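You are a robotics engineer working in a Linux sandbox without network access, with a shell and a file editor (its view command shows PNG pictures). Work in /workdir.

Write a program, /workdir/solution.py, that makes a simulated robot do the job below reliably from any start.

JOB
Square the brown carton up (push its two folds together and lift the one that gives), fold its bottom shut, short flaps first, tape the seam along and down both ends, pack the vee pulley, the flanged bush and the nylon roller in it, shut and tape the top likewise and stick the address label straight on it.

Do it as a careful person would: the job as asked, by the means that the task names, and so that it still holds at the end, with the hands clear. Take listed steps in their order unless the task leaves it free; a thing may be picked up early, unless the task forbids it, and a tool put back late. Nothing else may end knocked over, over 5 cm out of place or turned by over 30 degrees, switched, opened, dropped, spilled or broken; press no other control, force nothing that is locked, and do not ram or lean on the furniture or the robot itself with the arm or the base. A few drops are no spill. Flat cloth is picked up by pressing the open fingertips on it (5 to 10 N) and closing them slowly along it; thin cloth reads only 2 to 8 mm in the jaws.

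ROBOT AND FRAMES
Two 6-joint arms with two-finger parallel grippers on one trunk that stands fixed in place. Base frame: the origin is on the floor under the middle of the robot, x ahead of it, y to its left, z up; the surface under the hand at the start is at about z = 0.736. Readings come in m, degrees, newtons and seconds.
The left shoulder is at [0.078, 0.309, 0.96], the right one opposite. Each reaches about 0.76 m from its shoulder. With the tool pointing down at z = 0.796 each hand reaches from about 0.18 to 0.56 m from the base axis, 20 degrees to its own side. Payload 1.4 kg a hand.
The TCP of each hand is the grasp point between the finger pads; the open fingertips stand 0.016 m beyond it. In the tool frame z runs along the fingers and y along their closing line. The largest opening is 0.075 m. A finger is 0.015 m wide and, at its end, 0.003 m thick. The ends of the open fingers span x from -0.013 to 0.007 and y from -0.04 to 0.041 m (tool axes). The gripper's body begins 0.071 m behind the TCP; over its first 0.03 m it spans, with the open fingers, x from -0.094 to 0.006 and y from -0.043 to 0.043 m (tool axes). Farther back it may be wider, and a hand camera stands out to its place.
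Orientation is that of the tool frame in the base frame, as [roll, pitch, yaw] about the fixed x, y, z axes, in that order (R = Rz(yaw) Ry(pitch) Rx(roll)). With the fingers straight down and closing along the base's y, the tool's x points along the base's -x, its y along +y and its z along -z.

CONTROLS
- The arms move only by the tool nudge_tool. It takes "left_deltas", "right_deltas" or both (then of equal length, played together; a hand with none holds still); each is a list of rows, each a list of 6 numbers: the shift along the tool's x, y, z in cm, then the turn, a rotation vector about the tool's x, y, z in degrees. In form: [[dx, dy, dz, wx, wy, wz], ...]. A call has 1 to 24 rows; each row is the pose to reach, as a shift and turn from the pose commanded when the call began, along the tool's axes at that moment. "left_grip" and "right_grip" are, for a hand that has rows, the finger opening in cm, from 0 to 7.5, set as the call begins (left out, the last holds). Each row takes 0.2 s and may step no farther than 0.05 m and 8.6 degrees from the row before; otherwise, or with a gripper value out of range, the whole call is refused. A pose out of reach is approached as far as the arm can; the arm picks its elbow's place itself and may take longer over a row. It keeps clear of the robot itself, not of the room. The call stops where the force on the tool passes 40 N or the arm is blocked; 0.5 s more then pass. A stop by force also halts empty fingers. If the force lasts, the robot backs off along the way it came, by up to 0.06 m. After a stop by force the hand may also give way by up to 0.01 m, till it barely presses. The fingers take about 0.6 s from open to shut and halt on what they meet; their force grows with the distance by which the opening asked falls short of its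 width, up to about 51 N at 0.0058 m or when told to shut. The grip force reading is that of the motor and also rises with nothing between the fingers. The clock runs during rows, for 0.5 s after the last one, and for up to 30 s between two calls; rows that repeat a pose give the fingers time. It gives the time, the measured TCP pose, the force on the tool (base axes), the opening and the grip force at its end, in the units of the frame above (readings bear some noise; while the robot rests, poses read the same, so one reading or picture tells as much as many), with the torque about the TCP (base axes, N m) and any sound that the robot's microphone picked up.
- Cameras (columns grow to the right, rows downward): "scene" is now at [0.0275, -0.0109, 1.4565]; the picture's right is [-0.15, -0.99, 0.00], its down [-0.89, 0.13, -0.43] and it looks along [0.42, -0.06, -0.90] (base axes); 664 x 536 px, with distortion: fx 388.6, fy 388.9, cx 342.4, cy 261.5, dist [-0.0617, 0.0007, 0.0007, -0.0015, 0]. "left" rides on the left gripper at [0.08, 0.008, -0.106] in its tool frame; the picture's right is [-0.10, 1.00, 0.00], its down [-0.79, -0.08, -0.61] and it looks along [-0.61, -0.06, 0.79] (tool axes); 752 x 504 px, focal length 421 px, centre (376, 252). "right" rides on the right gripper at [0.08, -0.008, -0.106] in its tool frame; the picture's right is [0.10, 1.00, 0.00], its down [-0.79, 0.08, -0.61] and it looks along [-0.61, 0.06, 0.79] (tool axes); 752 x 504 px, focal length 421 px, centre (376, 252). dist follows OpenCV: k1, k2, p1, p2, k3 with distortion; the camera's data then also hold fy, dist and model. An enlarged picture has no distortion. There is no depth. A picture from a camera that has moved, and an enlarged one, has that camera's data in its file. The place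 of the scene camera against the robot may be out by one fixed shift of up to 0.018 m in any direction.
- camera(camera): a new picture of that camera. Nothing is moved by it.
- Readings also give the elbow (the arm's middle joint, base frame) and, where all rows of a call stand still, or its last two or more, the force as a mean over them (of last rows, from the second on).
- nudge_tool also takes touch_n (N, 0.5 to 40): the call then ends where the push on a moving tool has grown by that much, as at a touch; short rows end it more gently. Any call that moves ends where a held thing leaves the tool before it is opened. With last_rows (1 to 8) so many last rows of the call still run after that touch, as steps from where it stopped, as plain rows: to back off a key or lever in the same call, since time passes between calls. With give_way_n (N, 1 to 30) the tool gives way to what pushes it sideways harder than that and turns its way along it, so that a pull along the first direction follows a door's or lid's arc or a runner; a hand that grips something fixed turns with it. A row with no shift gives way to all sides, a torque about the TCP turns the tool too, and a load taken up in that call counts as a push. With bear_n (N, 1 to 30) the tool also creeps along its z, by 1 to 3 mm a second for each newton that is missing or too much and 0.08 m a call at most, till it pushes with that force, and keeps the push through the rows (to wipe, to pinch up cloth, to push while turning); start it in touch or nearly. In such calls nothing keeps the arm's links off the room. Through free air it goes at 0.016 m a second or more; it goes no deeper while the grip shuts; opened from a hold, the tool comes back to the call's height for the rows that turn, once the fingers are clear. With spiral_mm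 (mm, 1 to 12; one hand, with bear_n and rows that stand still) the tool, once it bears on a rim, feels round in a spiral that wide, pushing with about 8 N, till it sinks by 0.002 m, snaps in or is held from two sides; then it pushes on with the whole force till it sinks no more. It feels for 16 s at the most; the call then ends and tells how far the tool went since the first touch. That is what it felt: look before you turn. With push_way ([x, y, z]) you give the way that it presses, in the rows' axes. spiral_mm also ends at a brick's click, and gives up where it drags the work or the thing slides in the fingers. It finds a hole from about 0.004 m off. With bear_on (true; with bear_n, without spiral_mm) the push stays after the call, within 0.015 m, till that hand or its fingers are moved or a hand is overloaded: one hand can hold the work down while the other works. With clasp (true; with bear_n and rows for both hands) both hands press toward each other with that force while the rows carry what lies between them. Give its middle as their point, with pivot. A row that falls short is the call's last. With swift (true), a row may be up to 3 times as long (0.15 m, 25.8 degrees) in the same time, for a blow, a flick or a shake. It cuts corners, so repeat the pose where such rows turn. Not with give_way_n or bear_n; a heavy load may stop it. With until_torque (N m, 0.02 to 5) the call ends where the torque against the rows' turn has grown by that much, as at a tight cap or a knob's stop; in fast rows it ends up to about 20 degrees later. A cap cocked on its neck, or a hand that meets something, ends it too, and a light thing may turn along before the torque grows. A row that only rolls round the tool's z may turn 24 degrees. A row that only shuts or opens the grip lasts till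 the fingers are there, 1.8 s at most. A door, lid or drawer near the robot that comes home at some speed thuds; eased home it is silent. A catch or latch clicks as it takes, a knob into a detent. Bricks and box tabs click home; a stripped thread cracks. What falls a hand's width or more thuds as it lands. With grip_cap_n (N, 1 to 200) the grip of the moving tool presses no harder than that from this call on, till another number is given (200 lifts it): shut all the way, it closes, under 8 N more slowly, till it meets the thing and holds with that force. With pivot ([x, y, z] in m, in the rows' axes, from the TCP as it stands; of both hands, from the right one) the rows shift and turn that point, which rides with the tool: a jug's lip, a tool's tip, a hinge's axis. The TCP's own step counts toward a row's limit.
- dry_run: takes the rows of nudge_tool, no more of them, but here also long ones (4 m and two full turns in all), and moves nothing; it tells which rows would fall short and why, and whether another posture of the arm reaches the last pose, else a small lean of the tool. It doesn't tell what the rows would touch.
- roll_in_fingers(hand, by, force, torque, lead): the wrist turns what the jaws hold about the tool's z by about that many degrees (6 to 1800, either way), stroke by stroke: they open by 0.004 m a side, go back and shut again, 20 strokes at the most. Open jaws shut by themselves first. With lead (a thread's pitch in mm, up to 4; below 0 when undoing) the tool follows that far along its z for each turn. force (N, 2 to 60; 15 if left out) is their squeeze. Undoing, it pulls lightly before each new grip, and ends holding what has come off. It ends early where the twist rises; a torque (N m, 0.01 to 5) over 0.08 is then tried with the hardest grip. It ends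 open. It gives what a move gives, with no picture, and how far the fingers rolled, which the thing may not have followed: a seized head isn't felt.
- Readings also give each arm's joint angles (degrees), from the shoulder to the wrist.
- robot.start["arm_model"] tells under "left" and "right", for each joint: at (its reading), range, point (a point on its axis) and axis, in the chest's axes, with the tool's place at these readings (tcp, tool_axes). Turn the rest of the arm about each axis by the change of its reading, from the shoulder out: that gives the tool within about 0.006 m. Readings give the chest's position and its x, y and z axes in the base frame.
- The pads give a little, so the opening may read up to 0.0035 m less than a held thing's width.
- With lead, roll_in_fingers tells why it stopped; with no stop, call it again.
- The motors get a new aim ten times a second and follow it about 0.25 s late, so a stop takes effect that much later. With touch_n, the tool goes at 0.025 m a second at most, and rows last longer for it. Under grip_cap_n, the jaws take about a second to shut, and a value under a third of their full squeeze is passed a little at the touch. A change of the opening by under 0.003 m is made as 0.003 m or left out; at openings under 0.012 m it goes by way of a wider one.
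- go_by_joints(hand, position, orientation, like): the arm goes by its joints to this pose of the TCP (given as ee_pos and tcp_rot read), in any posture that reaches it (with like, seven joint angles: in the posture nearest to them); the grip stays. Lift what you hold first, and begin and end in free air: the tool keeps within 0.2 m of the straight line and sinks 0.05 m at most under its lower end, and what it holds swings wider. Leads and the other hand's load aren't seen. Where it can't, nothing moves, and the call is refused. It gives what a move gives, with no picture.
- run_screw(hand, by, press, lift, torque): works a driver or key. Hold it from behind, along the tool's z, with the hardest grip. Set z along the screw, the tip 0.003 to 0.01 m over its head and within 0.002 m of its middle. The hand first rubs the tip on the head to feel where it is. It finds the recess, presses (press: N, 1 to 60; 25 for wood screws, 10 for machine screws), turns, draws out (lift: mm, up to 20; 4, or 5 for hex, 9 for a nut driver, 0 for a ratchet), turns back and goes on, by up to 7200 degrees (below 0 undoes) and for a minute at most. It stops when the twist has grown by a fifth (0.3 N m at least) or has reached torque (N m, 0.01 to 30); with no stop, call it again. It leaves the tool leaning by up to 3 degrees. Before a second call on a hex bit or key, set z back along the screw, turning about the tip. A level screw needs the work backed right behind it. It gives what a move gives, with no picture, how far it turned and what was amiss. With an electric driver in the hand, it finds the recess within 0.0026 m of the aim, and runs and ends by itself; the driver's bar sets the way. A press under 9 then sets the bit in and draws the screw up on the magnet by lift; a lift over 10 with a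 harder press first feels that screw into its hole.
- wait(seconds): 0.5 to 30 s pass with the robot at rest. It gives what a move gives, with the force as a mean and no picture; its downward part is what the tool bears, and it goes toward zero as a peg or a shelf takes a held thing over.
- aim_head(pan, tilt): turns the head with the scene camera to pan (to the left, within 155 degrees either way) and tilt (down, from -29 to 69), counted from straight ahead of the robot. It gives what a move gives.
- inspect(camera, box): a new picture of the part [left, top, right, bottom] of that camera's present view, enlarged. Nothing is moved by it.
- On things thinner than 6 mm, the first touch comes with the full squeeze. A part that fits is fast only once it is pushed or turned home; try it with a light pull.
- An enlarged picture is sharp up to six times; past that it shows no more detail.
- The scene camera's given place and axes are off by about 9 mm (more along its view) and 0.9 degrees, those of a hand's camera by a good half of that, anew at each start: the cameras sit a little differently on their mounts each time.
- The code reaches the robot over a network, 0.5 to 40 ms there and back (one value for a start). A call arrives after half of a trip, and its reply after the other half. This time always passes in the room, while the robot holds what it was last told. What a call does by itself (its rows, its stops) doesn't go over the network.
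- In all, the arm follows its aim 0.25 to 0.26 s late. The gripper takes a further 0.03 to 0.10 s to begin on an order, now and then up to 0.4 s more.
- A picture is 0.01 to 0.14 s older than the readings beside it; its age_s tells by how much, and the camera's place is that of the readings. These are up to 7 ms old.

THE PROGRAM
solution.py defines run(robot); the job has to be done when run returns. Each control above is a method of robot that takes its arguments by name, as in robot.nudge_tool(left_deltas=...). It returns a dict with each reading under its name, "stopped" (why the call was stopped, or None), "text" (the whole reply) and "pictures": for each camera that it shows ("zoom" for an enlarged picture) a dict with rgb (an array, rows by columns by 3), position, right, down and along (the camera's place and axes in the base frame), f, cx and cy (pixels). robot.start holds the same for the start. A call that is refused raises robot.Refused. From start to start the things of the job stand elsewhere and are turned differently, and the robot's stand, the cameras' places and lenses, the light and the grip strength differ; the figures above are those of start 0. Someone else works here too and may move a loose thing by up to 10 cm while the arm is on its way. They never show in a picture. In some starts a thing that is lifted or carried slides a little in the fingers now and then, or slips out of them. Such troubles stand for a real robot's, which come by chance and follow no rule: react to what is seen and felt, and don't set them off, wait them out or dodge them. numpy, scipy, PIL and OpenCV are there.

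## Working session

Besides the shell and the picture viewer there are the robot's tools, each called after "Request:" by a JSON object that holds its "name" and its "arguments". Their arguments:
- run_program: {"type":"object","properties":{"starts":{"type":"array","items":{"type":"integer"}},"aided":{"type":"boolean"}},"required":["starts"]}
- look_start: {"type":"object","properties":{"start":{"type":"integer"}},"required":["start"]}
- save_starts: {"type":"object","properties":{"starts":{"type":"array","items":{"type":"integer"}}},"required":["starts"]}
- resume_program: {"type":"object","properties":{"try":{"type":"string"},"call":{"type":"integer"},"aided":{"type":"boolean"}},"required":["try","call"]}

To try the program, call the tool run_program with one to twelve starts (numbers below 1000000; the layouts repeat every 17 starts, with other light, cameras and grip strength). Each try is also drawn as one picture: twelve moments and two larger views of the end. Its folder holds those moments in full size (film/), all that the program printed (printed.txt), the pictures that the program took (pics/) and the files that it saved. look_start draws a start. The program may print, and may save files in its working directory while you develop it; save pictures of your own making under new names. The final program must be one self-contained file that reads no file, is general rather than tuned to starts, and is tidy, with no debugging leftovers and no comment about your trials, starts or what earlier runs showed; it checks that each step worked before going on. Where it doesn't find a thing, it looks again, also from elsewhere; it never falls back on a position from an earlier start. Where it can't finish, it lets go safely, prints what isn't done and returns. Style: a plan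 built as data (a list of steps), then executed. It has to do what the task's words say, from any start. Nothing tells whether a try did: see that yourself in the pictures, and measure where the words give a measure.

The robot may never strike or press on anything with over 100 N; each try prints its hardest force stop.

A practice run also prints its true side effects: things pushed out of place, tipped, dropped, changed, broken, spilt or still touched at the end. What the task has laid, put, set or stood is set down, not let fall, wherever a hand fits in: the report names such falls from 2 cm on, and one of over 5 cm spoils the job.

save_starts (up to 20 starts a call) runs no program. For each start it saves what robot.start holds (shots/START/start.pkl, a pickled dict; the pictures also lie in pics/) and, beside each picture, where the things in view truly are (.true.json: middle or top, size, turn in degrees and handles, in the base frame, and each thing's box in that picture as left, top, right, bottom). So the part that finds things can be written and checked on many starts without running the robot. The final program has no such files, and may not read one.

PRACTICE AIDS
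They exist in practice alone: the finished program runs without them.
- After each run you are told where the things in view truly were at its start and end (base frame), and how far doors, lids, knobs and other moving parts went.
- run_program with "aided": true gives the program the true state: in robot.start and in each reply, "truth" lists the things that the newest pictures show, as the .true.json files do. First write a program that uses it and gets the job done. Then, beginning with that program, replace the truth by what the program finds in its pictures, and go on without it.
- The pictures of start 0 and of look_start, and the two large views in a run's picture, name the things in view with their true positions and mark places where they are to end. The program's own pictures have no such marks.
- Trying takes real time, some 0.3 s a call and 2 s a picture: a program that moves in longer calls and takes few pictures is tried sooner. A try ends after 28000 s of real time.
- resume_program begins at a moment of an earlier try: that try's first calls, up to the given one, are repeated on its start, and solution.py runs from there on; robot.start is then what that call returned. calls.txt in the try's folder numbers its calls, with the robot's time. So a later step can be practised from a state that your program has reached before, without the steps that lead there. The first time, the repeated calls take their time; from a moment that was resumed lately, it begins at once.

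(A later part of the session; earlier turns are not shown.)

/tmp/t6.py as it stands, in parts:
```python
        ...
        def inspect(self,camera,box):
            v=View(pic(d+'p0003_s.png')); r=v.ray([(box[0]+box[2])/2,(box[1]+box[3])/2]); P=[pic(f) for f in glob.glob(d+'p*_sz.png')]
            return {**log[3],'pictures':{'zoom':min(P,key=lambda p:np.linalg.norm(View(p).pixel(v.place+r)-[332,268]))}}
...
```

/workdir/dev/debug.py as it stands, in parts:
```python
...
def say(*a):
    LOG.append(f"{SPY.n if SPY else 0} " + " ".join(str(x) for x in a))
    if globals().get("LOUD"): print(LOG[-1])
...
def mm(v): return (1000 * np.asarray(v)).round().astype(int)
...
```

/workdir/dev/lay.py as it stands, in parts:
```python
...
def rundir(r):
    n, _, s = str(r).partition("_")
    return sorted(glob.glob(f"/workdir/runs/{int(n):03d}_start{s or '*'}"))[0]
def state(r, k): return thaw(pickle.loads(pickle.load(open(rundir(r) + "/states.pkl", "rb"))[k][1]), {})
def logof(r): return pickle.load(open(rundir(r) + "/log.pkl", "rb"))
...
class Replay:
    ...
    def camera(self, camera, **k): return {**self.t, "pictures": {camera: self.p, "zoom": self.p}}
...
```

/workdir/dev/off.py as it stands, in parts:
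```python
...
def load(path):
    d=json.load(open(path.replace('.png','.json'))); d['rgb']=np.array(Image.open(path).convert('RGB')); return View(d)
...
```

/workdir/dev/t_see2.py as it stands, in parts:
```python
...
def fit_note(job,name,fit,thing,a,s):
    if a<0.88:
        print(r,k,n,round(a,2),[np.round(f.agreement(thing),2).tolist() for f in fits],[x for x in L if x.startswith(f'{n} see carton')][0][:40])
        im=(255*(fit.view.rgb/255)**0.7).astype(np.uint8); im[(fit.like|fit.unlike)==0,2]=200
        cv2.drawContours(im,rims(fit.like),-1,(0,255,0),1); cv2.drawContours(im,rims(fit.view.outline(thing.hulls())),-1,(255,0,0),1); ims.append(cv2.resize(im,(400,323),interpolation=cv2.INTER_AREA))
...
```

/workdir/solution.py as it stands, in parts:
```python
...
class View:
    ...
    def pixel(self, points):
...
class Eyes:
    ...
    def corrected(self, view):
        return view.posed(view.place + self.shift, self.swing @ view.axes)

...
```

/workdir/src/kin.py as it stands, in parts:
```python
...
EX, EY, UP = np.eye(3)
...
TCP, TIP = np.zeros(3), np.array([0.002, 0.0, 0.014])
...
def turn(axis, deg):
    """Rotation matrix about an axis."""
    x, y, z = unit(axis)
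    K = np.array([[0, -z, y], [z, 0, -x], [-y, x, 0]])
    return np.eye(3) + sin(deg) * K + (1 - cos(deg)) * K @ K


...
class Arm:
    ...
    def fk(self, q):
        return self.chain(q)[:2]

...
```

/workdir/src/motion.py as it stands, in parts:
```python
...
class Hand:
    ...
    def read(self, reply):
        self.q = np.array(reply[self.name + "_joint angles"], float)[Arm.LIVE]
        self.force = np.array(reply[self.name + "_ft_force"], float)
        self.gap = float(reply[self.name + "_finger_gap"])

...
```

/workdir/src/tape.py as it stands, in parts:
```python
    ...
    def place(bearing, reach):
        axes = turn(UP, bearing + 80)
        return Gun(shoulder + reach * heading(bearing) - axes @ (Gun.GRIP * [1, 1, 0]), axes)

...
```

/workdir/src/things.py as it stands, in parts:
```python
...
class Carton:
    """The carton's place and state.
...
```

```bash
cd /workdir && sed -n 640,660p runs/086_start23/calls.txt | cut -c1-220; ls runs/086_start23 runs/086_start23/film | head -40; cat dev/lay.py; sed -n 1,60p dev/tile.py
```

```text
640 1317.0 s wait
641 1317.0 s inspect
642 1320.3 s nudge_tool
643 1321.4 s nudge_tool
644 1322.3 s nudge_tool
645 1324.1 s nudge_tool
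646 1326.7 s nudge_tool
647 1330.2 s nudge_tool
648 1331.2 s wait
649 1333.2 s nudge_tool
650 1338.9 s nudge_tool
651 1341.8 s nudge_tool
652 1343.2 s nudge_tool
653 1344.5 s nudge_tool
654 1346.5 s nudge_tool
655 1348.0 s nudge_tool
656 1351.0 s nudge_tool
657 1352.0 s wait
658 1353.0 s wait
659 1353.1 s inspect
660 1355.1 s wait
runs/086_start23:
calls.txt
film
film.png
log.pkl
p0001_l.json
p0001_l.png
p0002_r.json
p0002_r.png
p0007_s.json
p0007_s.png
p0009_fit0.jpg
p0009_s.json
p0009_s.png
p0010_sz.json
p0010_sz.png
p0011_sz.json
p0011_sz.png
p0012_sz.json
p0012_sz.png
p0015_l.json
p0015_l.png
p0019_l.json
p0019_l.png
p0023_l.json
p0023_l.png
p0026_l.json
p0026_l.png
p0029_l.json
p0029_l.png
p0032_l.json
p0032_l.png
p0036_l.json
p0036_l.png
p0039_l.json
p0039_l.png
p0042_l.json
p0042_l.png
p0047_r.json
p0047_r.png
import sys, json, glob, pickle
sys.path.insert(0, "/workdir/dev")
import build
exec(compile(build.source(), "src", "exec"))
def layout(s):
    T = {}
    for f in sorted(glob.glob(f"/workdir/shots/{s}/**/*.true.json", recursive=True)):
        d = json.load(open(f)); d = d if isinstance(d, list) else d.get("things", d)
        T.update({t["name"]: t for t in d})
    return T
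import os
from PIL import Image
os.path.exists("/workdir/my/a.png") and os.remove("/workdir/my/a.png")
def rundir(r):
    n, _, s = str(r).partition("_")
    return sorted(glob.glob(f"/workdir/runs/{int(n):03d}_start{s or '*'}"))[0]
def state(r, k): return thaw(pickle.loads(pickle.load(open(rundir(r) + "/states.pkl", "rb"))[k][1]), {})
def logof(r): return pickle.load(open(rundir(r) + "/log.pkl", "rb"))
def pic(r, n):
    f = glob.glob(rundir(r) + f"/p{n:04d}_*.png")[0]
    d = json.load(open(f[:-3] + "json")); d["rgb"] = np.array(Image.open(f).convert("RGB")); return d
def save(im, name="a"): Image.fromarray(im).save(f"/workdir/my/{name}.png")
class Replay:
    """Serves one saved picture and the readings before it."""
    Refused = Exception
    def __init__(self, r, n):
        self.r = [x for k, _, _, x in logof(r) if k == n - 1][0]; self.start = self.r; self.p = pic(r, n); self.t = [x for k, _, _, x in logof(r) if k == n][0]
    def wait(self, **k): return self.r
    def camera(self, camera, **k): return {**self.t, "pictures": {camera: self.p, "zoom": self.p}}
    inspect = camera
def replay(job, r, n):
    global DRY, LOUD
    DRY = LOUD = True; job.robot = job.rig.robot = job.eyes.robot = Spy(Replay(r, n), n - 2); return job
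#!/usr/bin/env python3
"""tile.py RUN[_START] cols scale [f] [call numbers or a-b ...] -> my/a.png ; f = fit pictures"""
import sys,glob,os
from PIL import Image,ImageDraw
os.path.exists("/workdir/my/a.png") and os.remove("/workdir/my/a.png")
n,_,st=sys.argv[1].partition('_')
n=max(int(x.split('_')[0]) for x in os.listdir('/workdir/runs')) if n=='last' else int(n)
run=sorted(glob.glob(f'/workdir/runs/{n:03d}_start{st or "*"}'))[0]
cols=int(sys.argv[2]);sc=float(sys.argv[3]); args=[a for a in sys.argv[4:] if a!='f']
num=lambda f:int(os.path.basename(f)[1:5])
fs={num(f):f for f in glob.glob(run+'/p[0-9]*.png')}
if 'f' in sys.argv: fs.update({num(f):f for f in glob.glob(run+'/p[0-9]*fit0.jpg')})
sel=[fs[k] for a in args or ['0-9999'] for k in sorted(fs) if int(a.split('-')[0])<=k<=int(a.split('-')[-1])]
ims=[Image.open(f) for f in sel]
w=int(max(i.size[0] for i in ims)*sc);h=int(max(i.size[1] for i in ims)*sc)
W=Image.new('RGB',(w*min(cols,len(ims)),h*((len(ims)+cols-1)//cols)))
for j,(f,im) in enumerate(zip(sel,ims)):
    im=im.resize((int(im.size[0]*sc),int(im.size[1]*sc)),Image.LANCZOS)
    d=ImageDraw.Draw(im);d.rectangle([0,0,62,12],fill='black');d.text((1,0),os.path.basename(f)[:-4],fill='yellow')
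    W.paste(im,((j%cols)*w,(j//cols)*h))
W.save('/workdir/my/a.png');print(run,len(sel),W.size)
```

```bash
cd /workdir && cat > dev/t_x.py <<'EOF'
exec(open("/workdir/dev/lay.py").read())
np.set_printoptions(precision=3, suppress=True, linewidth=200)
r=sys.argv[1]; a,b=int(sys.argv[2]),int(sys.argv[3])
for k,name,args,x in logof(r):
    if a<=k<=b:
        print(k,name,{n:(len(v) if isinstance(v,list) else v) for n,v in args.items()},"L",np.array(x["left_ee_pos"]),np.array(x["left_ft_force"]),x["left_finger_gap"],"R",np.array(x["right_ee_pos"]),np.array(x["right_ft_force"]),x.get("heard"))
EOF
python dev/t_x.py 86_23 641 653; python dev/t_x.py 86_25 641 653 | head -0; grep -n "gun cut\|gun laid" runs/086_start25/say.txt | cut -c1-170; grep -n "gun cut\|gun laid" runs/086_start23/say.txt | cut -c1-170
```

```text
70:213 gun laid gap 21.8 roller [ 247 -521 -235] true [ 221 -300 -282] F [-1. -0.  2.] [ 0.422 -0.091  0.855] az=-45 nz=0 th=93 [ 0  0  0 -1]
120:335 gun cut gap 21.8 roller [-110    1  -55] true [-122    5  -54] F [-8.  3. -6.] [ 0.425 -0.099  0.855] az=-45 nz=0 th=88 [90 96 90 95]
122:336 gun cut gap 21.8 roller [-109    1  -55] true [-121    5  -52] F [-7.  2. -6.] [ 0.425 -0.099  0.855] az=-45 nz=0 th=88 [90 96 90 95]
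123:345 gun laid gap 21.8 roller [ 327 -134 -144] true [ 316 -288 -282] F [-1. -1.  1.] [ 0.424 -0.099  0.855] az=-45 nz=0 th=88 [90 96 90 95]
241:621 gun cut gap 21.8 roller [-110    3  -55] true [-121   -1  -52] F [-5.  2. -6.] [ 0.425 -0.093  0.781] az=-49 nz=0 th=92 [90 90 90 90]
243:622 gun cut gap 21.8 roller [-111    4  -54] true [-121   -1  -52] F [-5.  1. -3.] [ 0.425 -0.093  0.781] az=-49 nz=0 th=92 [90 90 90 90]
244:631 gun laid gap 21.8 roller [ 328 -139  -70] true [ 338 -270 -210] F [-1. -1.  1.] [ 0.425 -0.093  0.78 ] az=-49 nz=0 th=92 [90 90 90 90]
252:654 gun laid gap 21.8 roller [ 191 -436 -164] true [ 294 -175 -196] F [-2. -1.  2.] [ 0.425 -0.092  0.78 ] az=-49 nz=0 th=92 [90 90 90 90]
69:255 gun laid gap 21.8 roller [ 318 -450 -233] true [ 266 -219 -284] F [-2. -1.  2.] [ 0.415 -0.089  0.858] az=-44 nz=0 th=92 [ 0  0 -4 -2]
120:379 gun cut gap 21.8 roller [-109   -3  -55] true [-123    6  -57] F [-7.  1. -5.] [ 0.435 -0.09   0.858] az=-46 nz=0 th=88 [90 95 90 96]
122:380 gun cut gap 21.8 roller [-108   -3  -55] true [-123    6  -56] F [-6.  0. -5.] [ 0.435 -0.091  0.858] az=-46 nz=0 th=88 [90 95 90 96]
123:389 gun laid gap 21.8 roller [ 355  -50 -136] true [ 360 -191 -280] F [-2. -2.  1.] [ 0.435 -0.091  0.858] az=-46 nz=0 th=88 [90 95 90 96]
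234:643 gun cut gap 21.8 roller [-113    2  -55] true [-122    6  -55] F [-5.  1. -5.] [ 0.426 -0.08   0.784] az=-43 nz=0 th=92 [90 90 89 90]
236:644 gun cut gap 21.8 roller [-114    2  -54] true [-122    6  -55] F [-7.  1. -5.] [ 0.426 -0.08   0.784] az=-43 nz=0 th=92 [90 90 89 90]
237:653 gun laid gap 21.8 roller [358 -94 -59] true [ 379 -269 -212] F [-3.  0.  2.] [ 0.456 -0.008  0.783] az=-43 nz=1 th=92 [90 90 89 90]
245:676 gun laid gap 21.9 roller [ 299 -430 -162]Traceback (most recent call last):
  File "/workdir/dev/t_x.py", line 6, in <module>
    print(k,name,{n:(len(v) if isinstance(v,list) else v) for n,v in args.items()},"L",np.array(x["left_ee_pos"]),np.array(x["left_ft_force"]),x["left_finger_gap"],"R",np.array(x["right_ee_pos"]),np.array(x["right_ft_force"]),x.get("heard"))
                                                                                                ~^^^^^^^^^^^^^^^
KeyError: 'left_ee_pos'
Traceback (most recent call last):
  File "/workdir/dev/t_x.py", line 6, in <module>
    print(k,name,{n:(len(v) if isinstance(v,list) else v) for n,v in args.items()},"L",np.array(x["left_ee_pos"]),np.array(x["left_ft_force"]),x["left_finger_gap"],"R",np.array(x["right_ee_pos"]),np.array(x["right_ft_force"]),x.get("heard"))
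                                                                                                ~^^^^^^^^^^^^^^^
KeyError: 'left_ee_pos'
Exception ignored on flushing sys.stdout:
BrokenPipeError: [Errno 32] Broken pipe
```

```bash
cd /workdir && sed -i 's/if a<=k<=b:/if a<=k<=b and "left_ee_pos" in x:/' dev/t_x.py && python dev/t_x.py 86_23 641 653;  python dev/t_x.py 86_25 621 631; cat dev/build.py; sed -n 1,200p dev/debug.py 2>/dev/null | head -5; ls dev
```

```text
642 nudge_tool {'right_deltas': 13, 'left_deltas': 13} L [0.431 0.022 0.842] [ 4.4 -3.2 17.5] 0.0 R [0.251 0.088 0.948] [-6.4  4.1 -2.6] rip, rip, snap, rip
643 nudge_tool {'right_deltas': 3, 'left_deltas': 3} L [0.431 0.021 0.842] [-1.8 -0.3 17.8] 0.0 R [0.26  0.077 0.957] [-2.7  4.4 -5.2] None
644 nudge_tool {'right_deltas': 2, 'left_deltas': 2} L [0.431 0.021 0.842] [ 0.3 -0.8 17.5] 0.0 R [0.263 0.071 0.962] [-4.1  5.3 -5.1] snap
645 nudge_tool {'right_deltas': 6, 'left_deltas': 6} L [0.431 0.021 0.843] [-2.2  1.6 14.6] 0.0 R [0.245 0.088 0.979] [-0.2 -1.1 -7.4] None
646 nudge_tool {'left_deltas': 10} L [0.451 0.044 0.879] [ 7.3 -2.1 -3.3] 0.0 R [0.245 0.088 0.979] [ 0.   0.2 -6. ] None
647 nudge_tool {'left_deltas': 14} L [0.333 0.428 1.05 ] [1.4 0.  1.5] 0.0 R [0.243 0.09  0.979] [ 0.3 -0.4 -5.7] None
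648 wait {'seconds': 0.5} L [0.333 0.428 1.05 ] [2.1 1.5 1.8] 0.0 R [0.243 0.09  0.979] [ 0.2 -0.6 -6. ] None
649 nudge_tool {'right_deltas': 7} L [0.333 0.428 1.05 ] [1.1 0.3 1.4] 0.0 R [0.237 0.096 1.067] [ 1.2 -0.1 -6.7] None
650 nudge_tool {'right_deltas': 24} L [0.333 0.428 1.05 ] [0.6 0.1 1.8] 0.0 R [ 0.546 -0.261  0.947] [ 1.8  0.5 -5.3] None
651 nudge_tool {'right_deltas': 12} L [0.333 0.428 1.05 ] [2.1 0.3 1.2] 0.0 R [ 0.476 -0.522  0.844] [-5.8  3.9 -4.4] None
652 nudge_tool {'right_deltas': 4} L [0.333 0.428 1.05 ] [ 2.3 -0.1  1.5] 0.0 R [ 0.477 -0.525  0.785] [ 0.5  0.  -2.4] None
653 nudge_tool {'right_deltas': 4} L [0.333 0.428 1.05 ] [0.8 1.  1.6] 0.0 R [ 0.48  -0.528  0.769] [-1.9  1.9  1.8] None
621 nudge_tool {'right_deltas': 3, 'left_deltas': 3} L [0.428 0.002 0.836] [ 2.3 -0.1 18.6] 0.0 R [0.284 0.076 0.936] [-2.2  4.8 -6.2] None
622 nudge_tool {'right_deltas': 2, 'left_deltas': 2} L [0.428 0.002 0.836] [ 2.  -1.5 18.6] 0.0 R [0.291 0.068 0.942] [-2.3  4.5 -3.4] snap
623 nudge_tool {'right_deltas': 6, 'left_deltas': 6} L [0.43  0.001 0.837] [-1.2  0.6 14.5] 0.0 R [0.274 0.086 0.96 ] [ 0.7  0.8 -6.7] None
624 nudge_tool {'left_deltas': 10} L [0.451 0.022 0.879] [ 0.  -0.1 -1.5] 0.0 R [0.273 0.086 0.96 ] [ 0.  -0.8 -5.5] None
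625 nudge_tool {'left_deltas': 13} L [0.334 0.427 1.051] [3.  0.4 2.4] 0.0 R [0.273 0.086 0.96 ] [-0.7  0.7 -5. ] None
626 wait {'seconds': 0.5} L [0.334 0.427 1.05 ] [2.1 0.4 0.2] 0.0 R [0.273 0.086 0.96 ] [-0.7 -0.1 -5.2] None
627 nudge_tool {'right_deltas': 7} L [0.334 0.427 1.05 ] [1.1 0.5 1.3] 0.0 R [0.266 0.094 1.048] [ 0.6 -1.9 -6.4] None
628 nudge_tool {'right_deltas': 24} L [0.334 0.426 1.05 ] [1.5 0.8 1.8] 0.0 R [ 0.539 -0.363  0.94 ] [-2.6 -0.1 -4.3] None
629 nudge_tool {'right_deltas': 12} L [0.334 0.426 1.05 ] [2.3 1.5 1.2] 0.0 R [ 0.379 -0.532  0.837] [ 0.1  1.1 -3.1] None
630 nudge_tool {'right_deltas': 4} L [0.334 0.427 1.05 ] [1.5 0.4 1.4] 0.0 R [ 0.379 -0.533  0.778] [-1.3  1.5 -2.9] None
631 nudge_tool {'right_deltas': 4} L [0.334 0.427 1.05 ] [ 1.6 -0.3  0.7] 0.0 R [ 0.376 -0.533  0.756] [-1.3  0.4  0.5] None
#!/usr/bin/env python3
"""build.py [final] [RUN_START:STEP] [NAME=VALUE ...] [+extra]  -> solution.py"""
import sys, pickle, glob, re, os
ORDER = "kin motion cam eyes things job survey flat flaps tape turn pack label plan".split()
def source(final=False):
    src = "\n\n".join(open(f"/workdir/src/{f}.py").read() for f in ORDER if os.path.exists(f"/workdir/src/{f}.py"))
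    if final:
        return "".join(l.replace("  #F", "") for l in src.splitlines(True) if not l.rstrip().endswith("#D"))
    src = "".join(l for l in src.splitlines(True) if not l.rstrip().endswith("#F"))
    return src + "\n\n" + open("/workdir/dev/debug.py").read()
if __name__ == "__main__":
    src = source("final" in sys.argv)
    for a in sys.argv[1:]:
        if "=" in a: src += a + "\n"
        elif a[0] == "+": src += open(f"/workdir/dev/{a[1:]}.py").read()
        elif ":" in a:
            r, k = a.split(":"); n, _, s = r.partition("_")
            run = sorted(glob.glob(f"/workdir/runs/{int(n):03d}_start{s or '*'}"))[0]
            call, state = pickle.load(open(run + "/states.pkl", "rb"))[int(k)]
            src += f'RESUME = {k}, {call}, "{state.hex()}"\n'
            print("resume", os.path.basename(run), "call", call)
    open("/workdir/solution.py", "w").write(src)
    exec(compile(src, "solution.py", "exec"), {})
import pickle, json, time, sys
np.set_printoptions(precision=3, suppress=True, linewidth=170)
STD = set("stopped text clock truth pictures".split()) | {"chest position", "chest axes", "head pan, tilt"} | {
    f"{h}_{k}" for h in ("left", "right") for k in ("ee_pos", "tcp_rot", "ft_force", "wrist_torque", "finger_gap", "gripper_force", "joint angles", "elbow")}
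LOG = []
aid.py
all.txt
build.py
cam.py
debug.py
descents.py
devtools.py
dry.py
dry_extra.py
dry_label.py
dryall.sh
ed.py
fake.py
flaps.py
grain.py
gun.py
kin.py
lay.py
mk.py
model.py
motion.py
off.py
old
pack.py
say.sh
space.py
sum.sh
t_a.py
t_brown.py
t_cal.py
t_cal2.py
t_clasp.py
t_crease.py
t_label.py
t_left.py
t_look.py
t_moved.py
t_near.py
t_open.py
t_place.py
t_reach.py
t_rolled.py
t_see.py
t_see2.py
t_tape.py
t_tapecol.py
t_tips.py
t_x.py
tapes.py
tile.py
turnover.py
x6.py
```

```bash
cd /workdir && cat dev/t_moved.py; sed -n 6,140p dev/debug.py | cut -c1-210
```

```text
"""t_moved.py RUN_START name : where a thing truly was, whenever it changed"""
exec(open('/workdir/dev/lay.py').read())
last=None
for n,name,kw,x in logof(sys.argv[1]):
    for t in x.get('truth') or []:
        if t['name']==sys.argv[2]:
            p=np.array([v for k,v in t.items() if k.startswith(('centre',))][0])
            if last is None or np.abs(p-last[1]).max()>0.002: print('last seen',last and last[0],'now',n,name,p)
            last=(n,p)
def say(*a):
    LOG.append(f"{SPY.n if SPY else 0} " + " ".join(str(x) for x in a))
    if globals().get("LOUD"): print(LOG[-1])
SPY = None
class Spy:
    def __init__(self, robot, base=0):
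        global SPY
        SPY = self
        self._r, self.log, self.Refused, self.n = robot, [], robot.Refused, base
        self.start = dict(robot.start); self.truth, self.fresh, self.states, self.clock = {}, {}, {}, 0
        self._take(self.start)
    def _take(self, r):
        self.clock = r.get("clock", self.clock)
        if r.get("truth"):
            self.fresh = {t["name"]: t for t in r["truth"]}; self.truth.update(self.fresh)
    def __getattr__(self, name):
        if name.startswith("__") or name == "roller": raise AttributeError(name)
        def call(**kw):
            self.n += 1
            r = getattr(self._r, name)(**kw)
            self._take(r)
            for cam, pic in r.get("pictures", {}).items():
                if name in ("camera", "inspect") and not globals().get("DRY"):
                    stem = f"p{self.n:04d}_{kw['camera'][0]}{'z' if cam == 'zoom' else ''}"
                    cv2.imwrite(stem + ".png", np.asarray(pic["rgb"])[..., ::-1], [cv2.IMWRITE_PNG_COMPRESSION, 1])
                    json.dump({k: np.asarray(v).tolist() for k, v in pic.items() if k != "rgb"}, open(stem + ".json", "w"))
            self.log.append((self.n, name, kw, {k: v for k, v in r.items() if k not in ("pictures", "text")}))
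            extra = {k: v for k, v in r.items() if k not in STD and "joints allow" not in k and "stops so" not in k and "mean force" not in k and "stopped in" not in k}
            if name not in ("inspect", "camera") and (extra or r["stopped"]):
                say(f"! {name} stopped={str(r['stopped'])[:90]} {extra}"[:260])
            return r
        return call
    def save(self):
        pickle.dump(self.log, open("log.pkl", "wb")); pickle.dump(self.states, open("states.pkl", "wb")); open("say.txt", "w").write("\n".join(LOG) + "\n")

def freeze(o, memo):
    if isinstance(o, Spy): return ("@robot",)
    if isinstance(o, dict): return ("@dict", [(freeze(k, memo), freeze(v, memo)) for k, v in o.items()])
    if isinstance(o, (list, tuple, set)): return ("@" + type(o).__name__, [freeze(v, memo) for v in o])
    if type(o).__name__ in globals() and hasattr(o, "__dict__"):
        if id(o) in memo: return ("@ref", id(o))
        memo.add(id(o)); d = dict(o.__dict__)
        if "rgb" in d: d["rgb"] = d["rgb"].shape
        return ("@obj", id(o), type(o).__name__, freeze(d, memo))
    return ("@raw", o)
def thaw(f, memo):
    k = f[0]
    if k == "@robot": return SPY
    if k == "@dict": return {thaw(a, memo): thaw(b, memo) for a, b in f[1]}
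    if k in ("@list", "@tuple", "@set"): return {"@list": list, "@tuple": tuple, "@set": set}[k](thaw(v, memo) for v in f[1])
    if k == "@ref": return memo[f[1]]
    if k == "@obj":
        o = memo[f[1]] = globals()[f[2]].__new__(globals()[f[2]]); o.__dict__.update(thaw(f[3], memo))
        if f[2] == "Part": o.__dict__.update({k: v for p in PARTS.values() if p.radius == o.radius for k, v in p.__dict__.items() if k not in ("foot", "axes")})
        if "rgb" in o.__dict__: o.rgb = np.zeros(o.rgb, np.uint8)
        return o
    return f[1]
def step_note(job, index, what):
    SPY.states[index] = (SPY.n, pickle.dumps(freeze(job, set()))); say(f"== {index} {what} t={SPY.clock:.0f}"); SPY.save()
    return index == globals().get("UNTIL")
def begin(robot):
    if "RESUME" not in globals():
        robot = Spy(robot); return robot, Job(robot), 0
    robot = Spy(robot, RESUME[1]); job = thaw(pickle.loads(bytes.fromhex(RESUME[2])), {})
    job.rig.__dict__.setdefault("heard", "")
    if not globals().get("DRY"): job.rig.note(robot.start)
    for k, v in globals().get("FRESH", {}).items(): job.__dict__.setdefault(k, v)
    return robot, job, RESUME[0]
def fail_note(job, trouble):
    import traceback
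    if not globals().get("DRY") and "carton" in job.things: st(job, "at failure"); job.eyes.look(job.carton.centre, 0.9)
    say("FAILED", trouble, "<-", " ".join(f.name for f in traceback.extract_tb(trouble.__traceback__)[1:])); SPY.save()
_run = run
def run(robot):
    try:
        _run(robot)
        if not globals().get("DRY"): SPY.camera(camera="scene"); robot.aim_head(pan=-150, tilt=-20)
    finally: SPY.save()

def true_carton(like):
    T = {n[13:]: t for n, t in SPY.fresh.items() if n.startswith("brown carton")}
    old = {n[13:]: t for n, t in SPY.truth.items() if n.startswith("brown carton")}
    th = [t["now"] if "back" not in n else 180 - t["now"] for n, t in list(T.items()) + list(old.items()) if "wall" in n]
    if not th: return None
    th = th[0]; model, names, P = Carton(np.zeros(3), np.eye(3), th), ["front", "right", "back", "left"], []
    for n, t in T.items():
        w = (n or "front wall").split()
        if w[-1] == "wall": P.append((model.wall(names.index(w[0]))[0], t["centre"]))
        if w[-1] == "flap": P.append((model.flap(names.index(w[0]) + 4 * (w[1] == "top"))[0], t["pivot"]))
        if n == "inside": P.append((model.wall(0)[0] + [0, 0.0765, 0.042], t["top"]))
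    if len(P) < 3 or np.linalg.svd(np.diff([p[0] for p in P], axis=0))[1][1] < 0.02: return None
    A, B = (np.array(x) for x in zip(*P))
    axes = Rot.align_vectors(B - B.mean(0), A - A.mean(0))[0].as_matrix(); centre = B.mean(0) - axes @ A.mean(0)
    sides = ["front", "right", "back", "left"]; ends = ["bottom", "top"]
    if axes[:, 2] @ like.n < 0:
        axes = axes * [1, -1, -1]; th = 180 - th; sides = ["back", "right", "front", "left"]; ends = ends[::-1]
    if axes[:, 0] @ like.u < 0:
        axes = axes * [-1, -1, 1]; sides = sides[2:] + sides[:2]
    return Carton(centre, axes, th, [old.get(f"{s} {e} flap", {"now": 0})["now"] for e in ends for s in sides])
def brief(c):
    return f"{c.centre.round(3)} az={azimuth(c.u if abs(c.u[2]) < 0.7 else cross(c.w, UP)):.0f} nz={np.degrees(np.arccos(np.clip(c.n[2], -1, 1))):.0f} th={c.skew:.0f} {c.flaps[:4].round().astype(int)}"
def mm(v): return (1000 * np.asarray(v)).round().astype(int)
def st(job, tag, pic=False, size=0.5):
    c = true_carton(job.carton); L, R = job.rig.hands
    lag = lambda h: mm(job.carton.axes.T @ (h.arm.fk(h.aim)[0] - h.arm.fk(h.q)[0]))
    say(tag, c and brief(c), f"gaps {L.gap*1000:.0f} {R.gap*1000:.0f} lag", lag(L), lag(R))
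    if pic and globals().get("PICS"):
        job.eyes.picture(pic) if isinstance(pic, str) else job.eyes.look((c or job.carton).centre + 0.03 * UP, size)
TRUE_NAMES = {"gun": "red tape gun", "label": "address label"}
def fit_note(job, name, fit, thing, agreement, shown):
    s = f"see {name} a={agreement:.2f} s={shown:.2f} "
    if name == "carton":
        c = true_carton(thing); s += brief(thing)
        if c: s += f" err {mm(thing.centre - c.centre)} {np.degrees(rotvec(thing.axes @ c.axes.T))[2]:.1f} th {thing.skew - c.skew:.0f} fl {(thing.flaps - c.flaps)[:4].round().astype(int)}"
    else:
        t = SPY.fresh.get(TRUE_NAMES.get(name, name)); s += f"{thing.foot.round(3)} {azimuth(thing.axes[:, 0]):.0f}"
        if t: s += f" err {mm((thing.at([0.0965 * (name == 'leaflet'), 0, 0]) - t['centre'])[:2])} {wrap(azimuth(thing.axes[:, 0]) - t['yaw'], 90) * (name not in PARTS):.1f}"
    say(s)
    if fit and not globals().get("DRY"):
        for i, (view, like, unlike) in enumerate([(fit.view, fit.like, fit.unlike)]):
            im = view.rgb.copy(); m = view.outline(thing.hulls()) > 0
            im[(like == 0) & (unlike == 0), 2] = 160; im[(like > 0) & ~grown(like, -1)] = 0, 255, 0; im[m & ~grown(m, -1)] = 255, 0, 0
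            cv2.imwrite(f"p{SPY.n:04d}_fit{i}.jpg", im[..., ::-1])
def plan_note(hand, planner, Q, miss, depth):
    off = max([np.degrees(np.arccos(np.clip(hand.arm.fk(q)[1] @ a @ b, -1, 1))) for q, g in zip(Q, planner.goals) for a, b, _ in g.along] + [0])
    if miss > 0.003 or depth > -0.003 or off > 20:
        f = sys._getframe(2)
        while f.f_code.co_name.startswith("<"): f = f.f_back
        if f.f_code.co_name in ("facing", "clasp_ways", "label_way") and "clasp" not in [f.f_back.f_code.co_name]: return
        say(f"plan {hand.name} in {f.f_code.co_name}: miss {1000*miss:.0f} depth {1000*depth:.0f} off {off:.0f}")
def calib_note(eyes, x, r, ties):
    t = SPY.truth.get("address label")
    say("calib ties", len(ties), "med", np.median(np.abs(r)).round(2), "tips", r[67:75].round(1), "max", np.abs(x).max().round(1), "table err", t and mm(0.74 + 0.007 * x[6] - t["centre"][2] + 0.075))
def gun_note(job, tag, camera, pic=False):
    g, R, c = SPY.fresh.get("red tape gun") or SPY.fresh.get("tape gun"), job.rig.right, job.carton
```

```bash
cd /workdir && python dev/t_moved.py 86_23 "brown carton" | tail -5; python - <<'EOF'
exec(open("/workdir/dev/lay.py").read())
job=state("86_23",22); L=job.rig.left
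log={k:(a,x) for k,_,a,x in logof("86_23")}
c=Carton([0.42,-0.091,0.786],turn(UP,-44))
for k in (632,633,634,635,644,645,646):
    x=log[k][1]
    if "left_joint angles" not in x: continue
    L.read(x); p,R=L.arm.fk(L.q)
    print(k, mm((L.place()-c.rim)@c.axes), (R[:,2]@c.axes).round(2))
a=log[647][0]; L.read(log[646][1]); p,R=L.arm.fk(L.q)
for row in a["left_deltas"][:7]:
    Rr=R@Rot.from_rotvec(np.radians(row[3:])).as_matrix()
    print(mm((p+R@np.array(row[:3])/100+Rr@TIP-c.rim)@c.axes))
print(TIP)
EOF
```

```text
last seen 590 now 591 nudge_tool [ 0.378 -0.141  0.789]
last seen 592 now 593 nudge_tool [ 0.377 -0.136  0.784]
last seen 595 now 596 nudge_tool [ 0.376 -0.138  0.784]
last seen 645 now 646 nudge_tool [ 0.39  -0.11   0.802]
last seen 646 now 647 nudge_tool [ 0.406 -0.066  0.784]
632 [-53  21  27] [ 0.38  0.05 -0.92]
633 [-59  63  30] [ 0.24 -0.79 -0.56]
634 [-61  66   1] [ 0.21 -0.77 -0.6 ]
635 [-61  66   1] [ 0.21 -0.77 -0.6 ]
644 [-62  66   1] [ 0.21 -0.78 -0.59]
645 [-61  65   2] [ 0.21 -0.78 -0.59]
646 [-61  97  39] [ 0.29 -0.74 -0.61]
[-70 129  51]
[-85 158  67]
[-102  184   82]
[-123  209   96]
[-145  232  109]
[-170  252  122]
[-197  270  134]
[0.002 0.    0.014]
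```

```bash
cd /workdir && python - <<'EOF'
import glob,re,numpy as np
n=0
for f in sorted(glob.glob("runs/0[78]*/say.txt")):
    L=open(f).read().splitlines(); last=None
    for l in L:
        m=re.search(r"gun (cut|near end|laid).*\] \[ ?([-\d.]+) +([-\d.]+) +([-\d.]+) *\] az",l)
        if m:
            p=np.array([float(m.group(i)) for i in (2,3,4)])
            if m.group(1)=="laid" and last is not None:
                n+=1
                d=np.linalg.norm(p-last)
                if d>0.004: print(f,l.split()[0],(p-last).round(3))
                last=None
            elif m.group(1)!="laid": last=p
print(n)
EOF
```

```text
runs/083_start14/say.txt 610 [0.039 0.108 0.   ]
runs/086_start23/say.txt 653 [ 0.03   0.072 -0.001]
51
```

```bash
cd /workdir && cat > dev/t_corner.py <<'EOF'
exec(open("/workdir/dev/lay.py").read())
import re
for f in sorted(glob.glob(sys.argv[1]+"/say.txt")):
    r="_".join(re.findall(r"\d+",f)); lines=open(f).read().splitlines()
    try: S=pickle.load(open(rundir(r) + "/states.pkl", "rb"))
    except Exception: continue
    log={k:(a,x) for k,_,a,x in logof(r)}
    job=state(r,max(S)); L=job.rig.left
    for i,l in enumerate(lines):
        if "gun near end" in l:
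            k=int(l.split()[0])
            see=[x for x in lines[:i] if "see carton" in x][-1]
            m=re.search(r"\[ ?([-\d.]+) +([-\d.]+) +([-\d.]+) *\] az=(-?\d+)",see); c=Carton([float(m.group(j)) for j in (1,2,3)],turn(UP,float(m.group(4))))
            L.read(log[k][1]); p,R=L.arm.fk(L.q)
            d=re.search(r"FK \[(.*?)\] true \[(.*?)\]",[x for x in lines[:i] if "drift" in x][-1])
            print(r,k,mm((L.place()-c.rim)@c.axes),(R[:,2]@c.axes).round(2),(R[:,0]@c.axes).round(2), log[k][1]["left_ft_force"], see[see.find("err"):][:24])
EOF
python dev/t_corner.py "runs/08[3-6]*"
```

```text
083_11 392 [-61  61   2] [ 0.18 -0.68 -0.71] [-0.98 -0.13 -0.12] [4.3, -2.9, 17.2] err [-14   3   6] -0.2 t
083_11 620 [-61  62   1] [ 0.04 -0.71 -0.71] [-1.   -0.03 -0.02] [-0.1, -1.9, 16.4] err [-14   1   7] -0.1 t
083_14 344 [-62  63   0] [ 0.38 -0.74 -0.56] [-0.93 -0.32 -0.21] [4.6, -3.3, 17.6] err [-6 -5  0] -0.1 th -
083_14 599 [-63  61  -2] [ 0.42 -0.68 -0.61] [-0.91 -0.32 -0.26] [4.4, -3.6, 18.0] err [-5 -5  1] -0.4 th -
083_15 386 [-62  62   1] [ 0.17 -0.68 -0.71] [-0.98 -0.13 -0.12] [-0.4, -1.0, 16.1] err [-15   1   4] -0.5 t
083_15 640 [-64  64  -1] [ 0.22 -0.76 -0.62] [-0.97 -0.2  -0.1 ] [4.7, -3.6, 18.0] err [-15   1   5] -0.5 t
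083_16 313 [-60  62   0] [ 0.26 -0.72 -0.65] [-0.97 -0.21 -0.15] [4.1, -1.9, 19.0] err [-10   6   5] 1.6 th
083_16 586 [-61  61   0] [ 0.15 -0.73 -0.67] [-0.99 -0.12 -0.08] [0.3, -2.1, 16.4] err [-10   7   5] 1.4 th
084_0 359 [-64  61   1] [ 0.19 -0.67 -0.71] [-0.98 -0.14 -0.13] [1.3, -2.6, 17.1] err [ 7  6 -3] 1.1 th -1
084_0 427 [-63  59   1] [ 0.18 -0.68 -0.71] [-0.98 -0.13 -0.12] [4.6, -2.8, 18.1] err [ 6  4 -3] 1.5 th -1
084_0 503 [-63  59   1] [ 0.2  -0.69 -0.69] [-0.98 -0.15 -0.12] [2.2, -3.1, 17.4] err [ 4  3 -3] 1.6 th -1
084_1 373 [-61  62   0] [ 0.41 -0.76 -0.51] [-0.91 -0.35 -0.21] [2.8, -3.5, 17.3] err [ 2 -1 -4] 0.6 th -1
084_1 619 [-61  63   0] [ 0.11 -0.69 -0.72] [-0.99 -0.08 -0.07] [5.8, -3.1, 18.0] err [ 3  0 -3] -0.2 th -
084_14 341 [-61  61   0] [ 0.37 -0.74 -0.55] [-0.93 -0.32 -0.2 ] [4.5, -3.1, 18.2] err [-6 -5  0] 0.3 th -1
084_14 570 [-60  64   0] [ 0.19 -0.73 -0.66] [-0.98 -0.16 -0.12] [3.2, -1.8, 17.4] err [-5 -4  1] -1.0 th -
084_2 335 [-63  60  -2] [ 0.47 -0.8  -0.36] [-0.88 -0.45 -0.16] [1.2, -3.4, 15.7] err [-12  -3   4] -1.0 t
084_2 581 [-64  61  -3] [ 0.48 -0.67 -0.56] [-0.88 -0.39 -0.29] [3.6, -2.8, 17.5] err [-12  -3   5] -0.7 t
084_3 316 [-64  60  -2] [ 0.69 -0.5  -0.52] [-0.73 -0.48 -0.49] [1.8, -2.1, 18.3] err [-9 -4  3] -0.7 th -
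084_3 562 [-65  59  -2] [ 0.55 -0.54 -0.64] [-0.83 -0.37 -0.41] [2.1, -1.4, 18.0] err [-10  -5   3] -0.7 t
084_4 371 [-62  60  -2] [ 0.66 -0.49 -0.57] [-0.75 -0.44 -0.49] [2.5, -2.3, 17.3] err [ 4 11 -2] 2.1 th -1
084_4 617 [-63  60  -1] [ 0.57 -0.53 -0.63] [-0.82 -0.38 -0.42] [2.8, -3.7, 16.9] err [ 3 11 -2] 1.6 th -2
084_5 342 [-62  63   1] [ 0.21 -0.67 -0.71] [-0.98 -0.15 -0.15] [3.7, -2.5, 18.6] err [ -5 -10   4] -0.2 t
084_5 587 [-66  62   0] [ 0.38 -0.67 -0.63] [-0.92 -0.3  -0.24] [3.2, -2.0, 18.8] err [ -4 -10   4] -1.2 t
084_6 350 [-64  61  -2] [ 0.64 -0.48 -0.6 ] [-0.77 -0.42 -0.48] [1.9, -2.1, 17.3] err [ -6 -12   0] -0.7 t
084_6 607 [-63  62   0] [ 0.14 -0.69 -0.71] [-0.99 -0.1  -0.09] [7.0, -3.4, 20.2] err [ -4 -12   1] -1.7 t
085_17 364 [-65  60   1] [ 0.18 -0.68 -0.71] [-0.98 -0.14 -0.12] [4.4, -2.8, 19.3] err [ 7  5 -2] 1.6 th -1
085_17 623 [-61  61   1] [ 0.09 -0.69 -0.72] [-1.   -0.06 -0.06] [4.7, -3.4, 18.6] err [ 7  5 -1] 0.8 th -2
085_20 315 [-62  61   0] [ 0.62 -0.5  -0.6 ] [-0.78 -0.41 -0.47] [1.4, -2.8, 17.8] err [-10  -4   1] -0.2 t
085_20 566 [-64  59  -2] [ 0.58 -0.51 -0.63] [-0.81 -0.38 -0.44] [2.1, -2.9, 17.0] err [-10  -5   2] -0.3 t
085_21 393 [-62  61   0] [ 0.55 -0.62 -0.57] [-0.84 -0.41 -0.36] [2.8, -2.0, 16.6] err [ 5 10 -2] 3.3 th -1
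085_21 644 [-61  62  -1] [ 0.22 -0.78 -0.58] [-0.98 -0.19 -0.11] [2.7, -4.2, 18.0] err [ 5 11 -1] 2.5 th -2
086_18 376 [-61  62   0] [ 0.35 -0.72 -0.6 ] [-0.94 -0.28 -0.21] [4.0, -4.2, 16.6] err [ 1  0 -3] 0.6 th -0
086_18 626 [-65  61  -2] [ 0.48 -0.69 -0.54] [-0.88 -0.39 -0.28] [4.5, -4.1, 18.0] err [ 2  0 -2] -0.3 th -
086_19 342 [-62  64  -1] [ 0.39 -0.73 -0.56] [-0.92 -0.33 -0.21] [4.3, -2.4, 17.0] err [-10  -3   4] -0.9 t
086_19 606 [-67  61  -4] [ 0.58 -0.51 -0.64] [-0.82 -0.39 -0.43] [3.7, -3.9, 15.9] err [-12  -4   5] -1.0 t
086_23 378 [-65  63  -3] [ 0.76 -0.49 -0.42] [-0.64 -0.62 -0.45] [2.1, -2.9, 18.1] err [ -4 -10   2] -1.7 t
086_23 642 [-62  66   1] [ 0.21 -0.78 -0.59] [-0.98 -0.19 -0.1 ] [4.4, -3.2, 17.5] err [ -5 -11   3] -1.8 t
086_24 331 [-61  62   1] [ 0.35 -0.71 -0.61] [-0.94 -0.28 -0.22] [4.0, -3.3, 17.9] err [ 8  5 -3] 1.5 th -1
086_24 595 [-64  61  -1] [ 0.38 -0.68 -0.63] [-0.92 -0.29 -0.25] [2.7, -2.2, 19.2] err [ 8  5 -2] 1.0 th -2
086_25 334 [-65  61  -5] [ 0.64 -0.47 -0.61] [-0.77 -0.41 -0.49] [2.7, -2.7, 17.8] err [6 1 5] 0.7 th -1 fl
086_25 620 [-66  61  -3] [ 0.56 -0.51 -0.66] [-0.83 -0.36 -0.42] [1.3, -1.4, 17.5] err [-1  1  6] 0.9 th -2
```

```bash
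cd /workdir && python dev/t_moved.py 83_14 "brown carton" | tail -5; python dev/t_x.py 83_14 598 606 | cut -c1-200; python dev/build.py 86_23:21 PICS=1 UNTIL=22
```

```text
last seen 528 now 529 nudge_tool [ 0.394 -0.131  0.789]
last seen 547 now 548 nudge_tool [ 0.398 -0.134  0.794]
last seen 549 now 550 nudge_tool [ 0.397 -0.129  0.788]
last seen 602 now 603 nudge_tool [ 0.407 -0.096  0.81 ]
last seen 603 now 604 nudge_tool [ 0.457 -0.036  0.788]
599 nudge_tool {'right_deltas': 13, 'left_deltas': 13} L [0.446 0.025 0.846] [ 4.4 -3.6 18. ] 0.0 R [0.267 0.102 0.941] [-6.8  4.   1.4] rip, rip, snap, rip
600 nudge_tool {'right_deltas': 4, 'left_deltas': 4} L [0.446 0.024 0.846] [ 1.  -0.9 16.6] 0.0 R [0.281 0.086 0.953] [-4.5  5.9 -2.2] None
601 nudge_tool {'right_deltas': 2, 'left_deltas': 2} L [0.446 0.025 0.846] [ 2.3 -2.6 17. ] 0.0 R [0.288 0.079 0.959] [-3.7  5.3 -4.7] snap
602 nudge_tool {'right_deltas': 6, 'left_deltas': 6} L [0.447 0.022 0.847] [-3.1  0.  14.8] 0.0 R [0.269 0.095 0.978] [-0.4 -0.7 -6.9] None
603 nudge_tool {'left_deltas': 10} L [0.467 0.045 0.894] [ 0.1 -0.5 -3.1] 0.0 R [0.269 0.095 0.978] [ 0.  -0.5 -6.3] None
604 nudge_tool {'left_deltas': 13} L [0.332 0.428 1.051] [1.5 0.  1.1] 0.0 R [0.268 0.096 0.977] [ 0.6 -0.5 -5.3] None
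605 wait {'seconds': 0.5} L [0.332 0.428 1.051] [ 0.5  0.  -0.9] 0.0 R [0.268 0.096 0.977] [-0.2 -0.2 -5.7] None
606 nudge_tool {'right_deltas': 7} L [0.332 0.428 1.051] [0.4 0.6 1. ] 0.0 R [0.26  0.102 1.065] [ 0.7 -0.8 -6.5] None
resume 086_start23 call 601
```

```bash
cd /workdir && python - <<'EOF'
exec(open("/workdir/dev/lay.py").read())
log={k:(a,x) for k,_,a,x in logof("86_23")}
job=state("86_23",22)
px=job.eyes.corrected(job.eyes.whole).pixel(np.array([0.425,0.01,0.84])); print(px)
b=[int(px[0]-50),int(px[1]-40),int(px[0]+50),int(px[1]+40)]
open("solution.py","w").write(f'''
import cv2, numpy as np
def run(robot):
    def shots(t):
        cv2.imwrite(f"p000{{t}}_l.png", np.asarray(robot.camera(camera="left")["pictures"]["left"]["rgb"])[...,::-1])
        cv2.imwrite(f"p000{{t+1}}_s.png", np.asarray(robot.inspect(camera="scene",box={b})["pictures"]["zoom"]["rgb"])[...,::-1])
    shots(1)
    robot.nudge_tool(**{log[646][0]!r})
    shots(3)
    raise SystemError("look only")
''')
EOF
```

```text
[277.226 297.943]
```

Request:
{"name": "resume_program", "arguments": {"try": "086_start23", "call": 645, "aided": true}}

```text
start 23: the program crashed; ended at 1327 s after 5 calls; force stops 0; side effects: pk carton back top is still touched; pk gun is still touched; picture: runs/087_start23/film.png
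truly, at the start (base frame, m): brown carton middle [0.444, -0.187, 0.735], turned -96.0 degrees; vee pulley middle [0.332, 0.139, 0.748], turned -128.0 degrees; brown carton inside top [0.403, -0.182, 0.812], turned -96.0 degrees; flanged bush middle [0.434, 0.184, 0.749], turned 146.0 degrees; nylon roller middle [0.451, 0.069, 0.75], turned -34.0 degrees; address label middle [0.555, 0.074, 0.809], turned -75.0 degrees; brown carton left bottom flap middle [0.366, -0.148, 0.742], turned to 0.0 degrees (shut 90.0, open 0.0); brown carton front bottom flap middle [0.359, -0.178, 0.735], turned to 0.0 degrees (shut 90.0, open 0.0); top nut middle [0.378, 0.557, 0.741], turned 94.0 degrees; die spring middle [0.485, 0.524, 0.759], turned -86.0 degrees; brown carton left wall middle [0.448, -0.157, 0.742], turned to 2.0 degrees (shut 90.0, open 0.0); brown carton back bottom flap middle [0.343, -0.327, 0.745], turned to 0.0 degrees (shut 90.0, open 0.0); brown carton back wall middle [0.429, -0.336, 0.745], turned to 178.0 degrees (shut 90.0, open 0.0); brown carton left top flap middle [0.53, -0.165, 0.742], turned to 0.0 degrees (shut 90.0, open 0.0); backing plate middle [0.468, 0.643, 0.744], turned -89.0 degrees; brown carton front top flap middle [0.53, -0.196, 0.735], turned to 0.0 degrees (shut 90.0, open 0.0)
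truly, at the end (base frame, m): brown carton middle [0.39, -0.111, 0.802], turned 138.0 degrees; nylon roller middle [0.4, -0.019, 0.784], turned -85.0 degrees; address label middle [0.555, 0.074, 0.809], turned -75.0 degrees; red tape gun middle [0.287, 0.055, 0.934], turned -43.0 degrees; brown carton back top flap middle [0.469, -0.027, 0.851], turned to 88.6 degrees (shut 90.0, open 0.0); brown carton right top flap middle [0.395, -0.011, 0.858], turned to 89.9 degrees (shut 90.0, open 0.0); brown carton back wall middle [0.488, 0.008, 0.803], turned to 92.1 degrees (shut 90.0, open 0.0); brown carton right wall middle [0.36, 0.018, 0.822], turned to 87.9 degrees (shut 90.0, open 0.0); brown carton right bottom flap middle [0.383, 0.0, 0.771], turned to 89.7 degrees (shut 90.0, open 0.0); brown carton front top flap middle [0.421, -0.088, 0.849], turned to 90.2 degrees (shut 90.0, open 0.0); label feeder middle [0.587, 0.083, 0.771], turned -75.0 degrees; leaflet middle [0.832, -0.122, 0.866], turned -76.0 degrees
truly, parts that move: brown carton left bottom flap turns from 90 (shut) to 0 (open) degrees: 0 at the start, -6.1 to 158.1 on the way, 89.7 at the end; brown carton front bottom flap turns from 90 (shut) to 0 (open) degrees: 0 at the start, 0 to 90.5 on the way, 90 at the end; brown carton left wall turns from 90 (shut) to 0 (open) degrees: 2 at the start, 2 to 135 on the way, 87.9 at the end; brown carton back bottom flap turns from 90 (shut) to 0 (open) degrees: 0 at the start, -19.1 to 90.5 on the way, 90 at the end; brown carton back wall turns from 90 (shut) to 0 (open) degrees: 178 at the start, 45 to 178 on the way, 92.1 at the end; brown carton left top flap turns from 90 (shut) to 0 (open) degrees: 0 at the start, -1.4 to 139.8 on the way, 89.9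 at the end; brown carton front top flap turns from 90 (shut) to 0 (open) degrees: 0 at the start, -1.3 to 90.3 on the way, 90.2 at the end; brown carton back top flap turns from 90 (shut) to 0 (open) degrees: 0 at the start, 0 to 88.6 on the way, 88.6 at the end
Traceback (most recent call last):
  File "solution.py", line 10, in run
    raise SystemError("look only")
SystemError: look only
```

```bash
cd /workdir && python dev/build.py && python dev/tile.py 87_23 2 0.7 1-4
```

```text
/workdir/runs/087_start23 4 (1052, 750)
```

View /workdir/my/a.png

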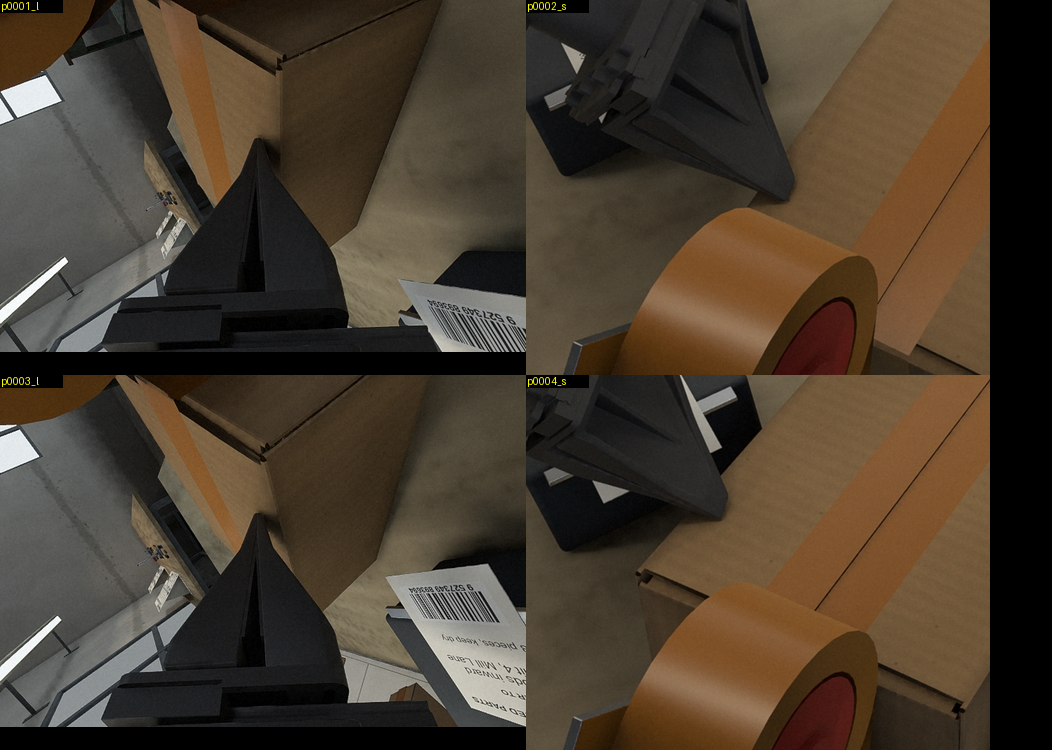

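```bash
cd /workdir && python - <<'EOF'
exec(open("/workdir/dev/lay.py").read())
log={k:(a,x) for k,_,a,x in logof("86_23")}
print(np.round(log[646][0]["left_deltas"],1)[:, :3].tolist())
for k in range(632,648):
    if "left_finger_gap" in log[k][1]: print(k, log[k][1]["left_finger_gap"], log[k][1]["left_gripper_force"], end="; ")
open("solution.py","w").write(f'''
import cv2, numpy as np
def run(robot):
    def tell(r): print([t["centre"] for t in r["truth"] if t["name"]=="brown carton"], r["left_finger_gap"], r["left_ee_pos"], r["stopped"])
    rows={log[646][0]["left_deltas"]!r}
    tell(robot.nudge_tool(left_deltas=rows[:5]+[rows[4]]*4+rows[5:], left_grip=1.2))
    robot.aim_head(pan=-150, tilt=-20)
    raise SystemError("look only")
''')
EOF
```

```text
[[-0.3, -1.6, -1.2], [-0.6, -2.7, -2.0], [-0.9, -3.8, -2.8], [-1.2, -4.9, -3.6], [-1.4, -6.1, -4.4], [-1.7, -7.3, -5.3], [-1.7, -7.4, -6.5], [-1.7, -7.5, -7.7], [-1.8, -7.7, -9.0], [-1.9, -7.9, -10.3]]
632 0.0397 0.2; 633 0.0 41.4; 634 0.0 41.8; 635 0.0 41.7; 637 0.0 41.8; 638 0.0 41.6; 639 0.0 42.3; 640 0.0 41.9; 642 0.0 42.1; 643 0.0 41.8; 644 0.0 41.9; 645 0.0 41.7; 646 0.0 41.9; 647 0.0 41.8; 
```

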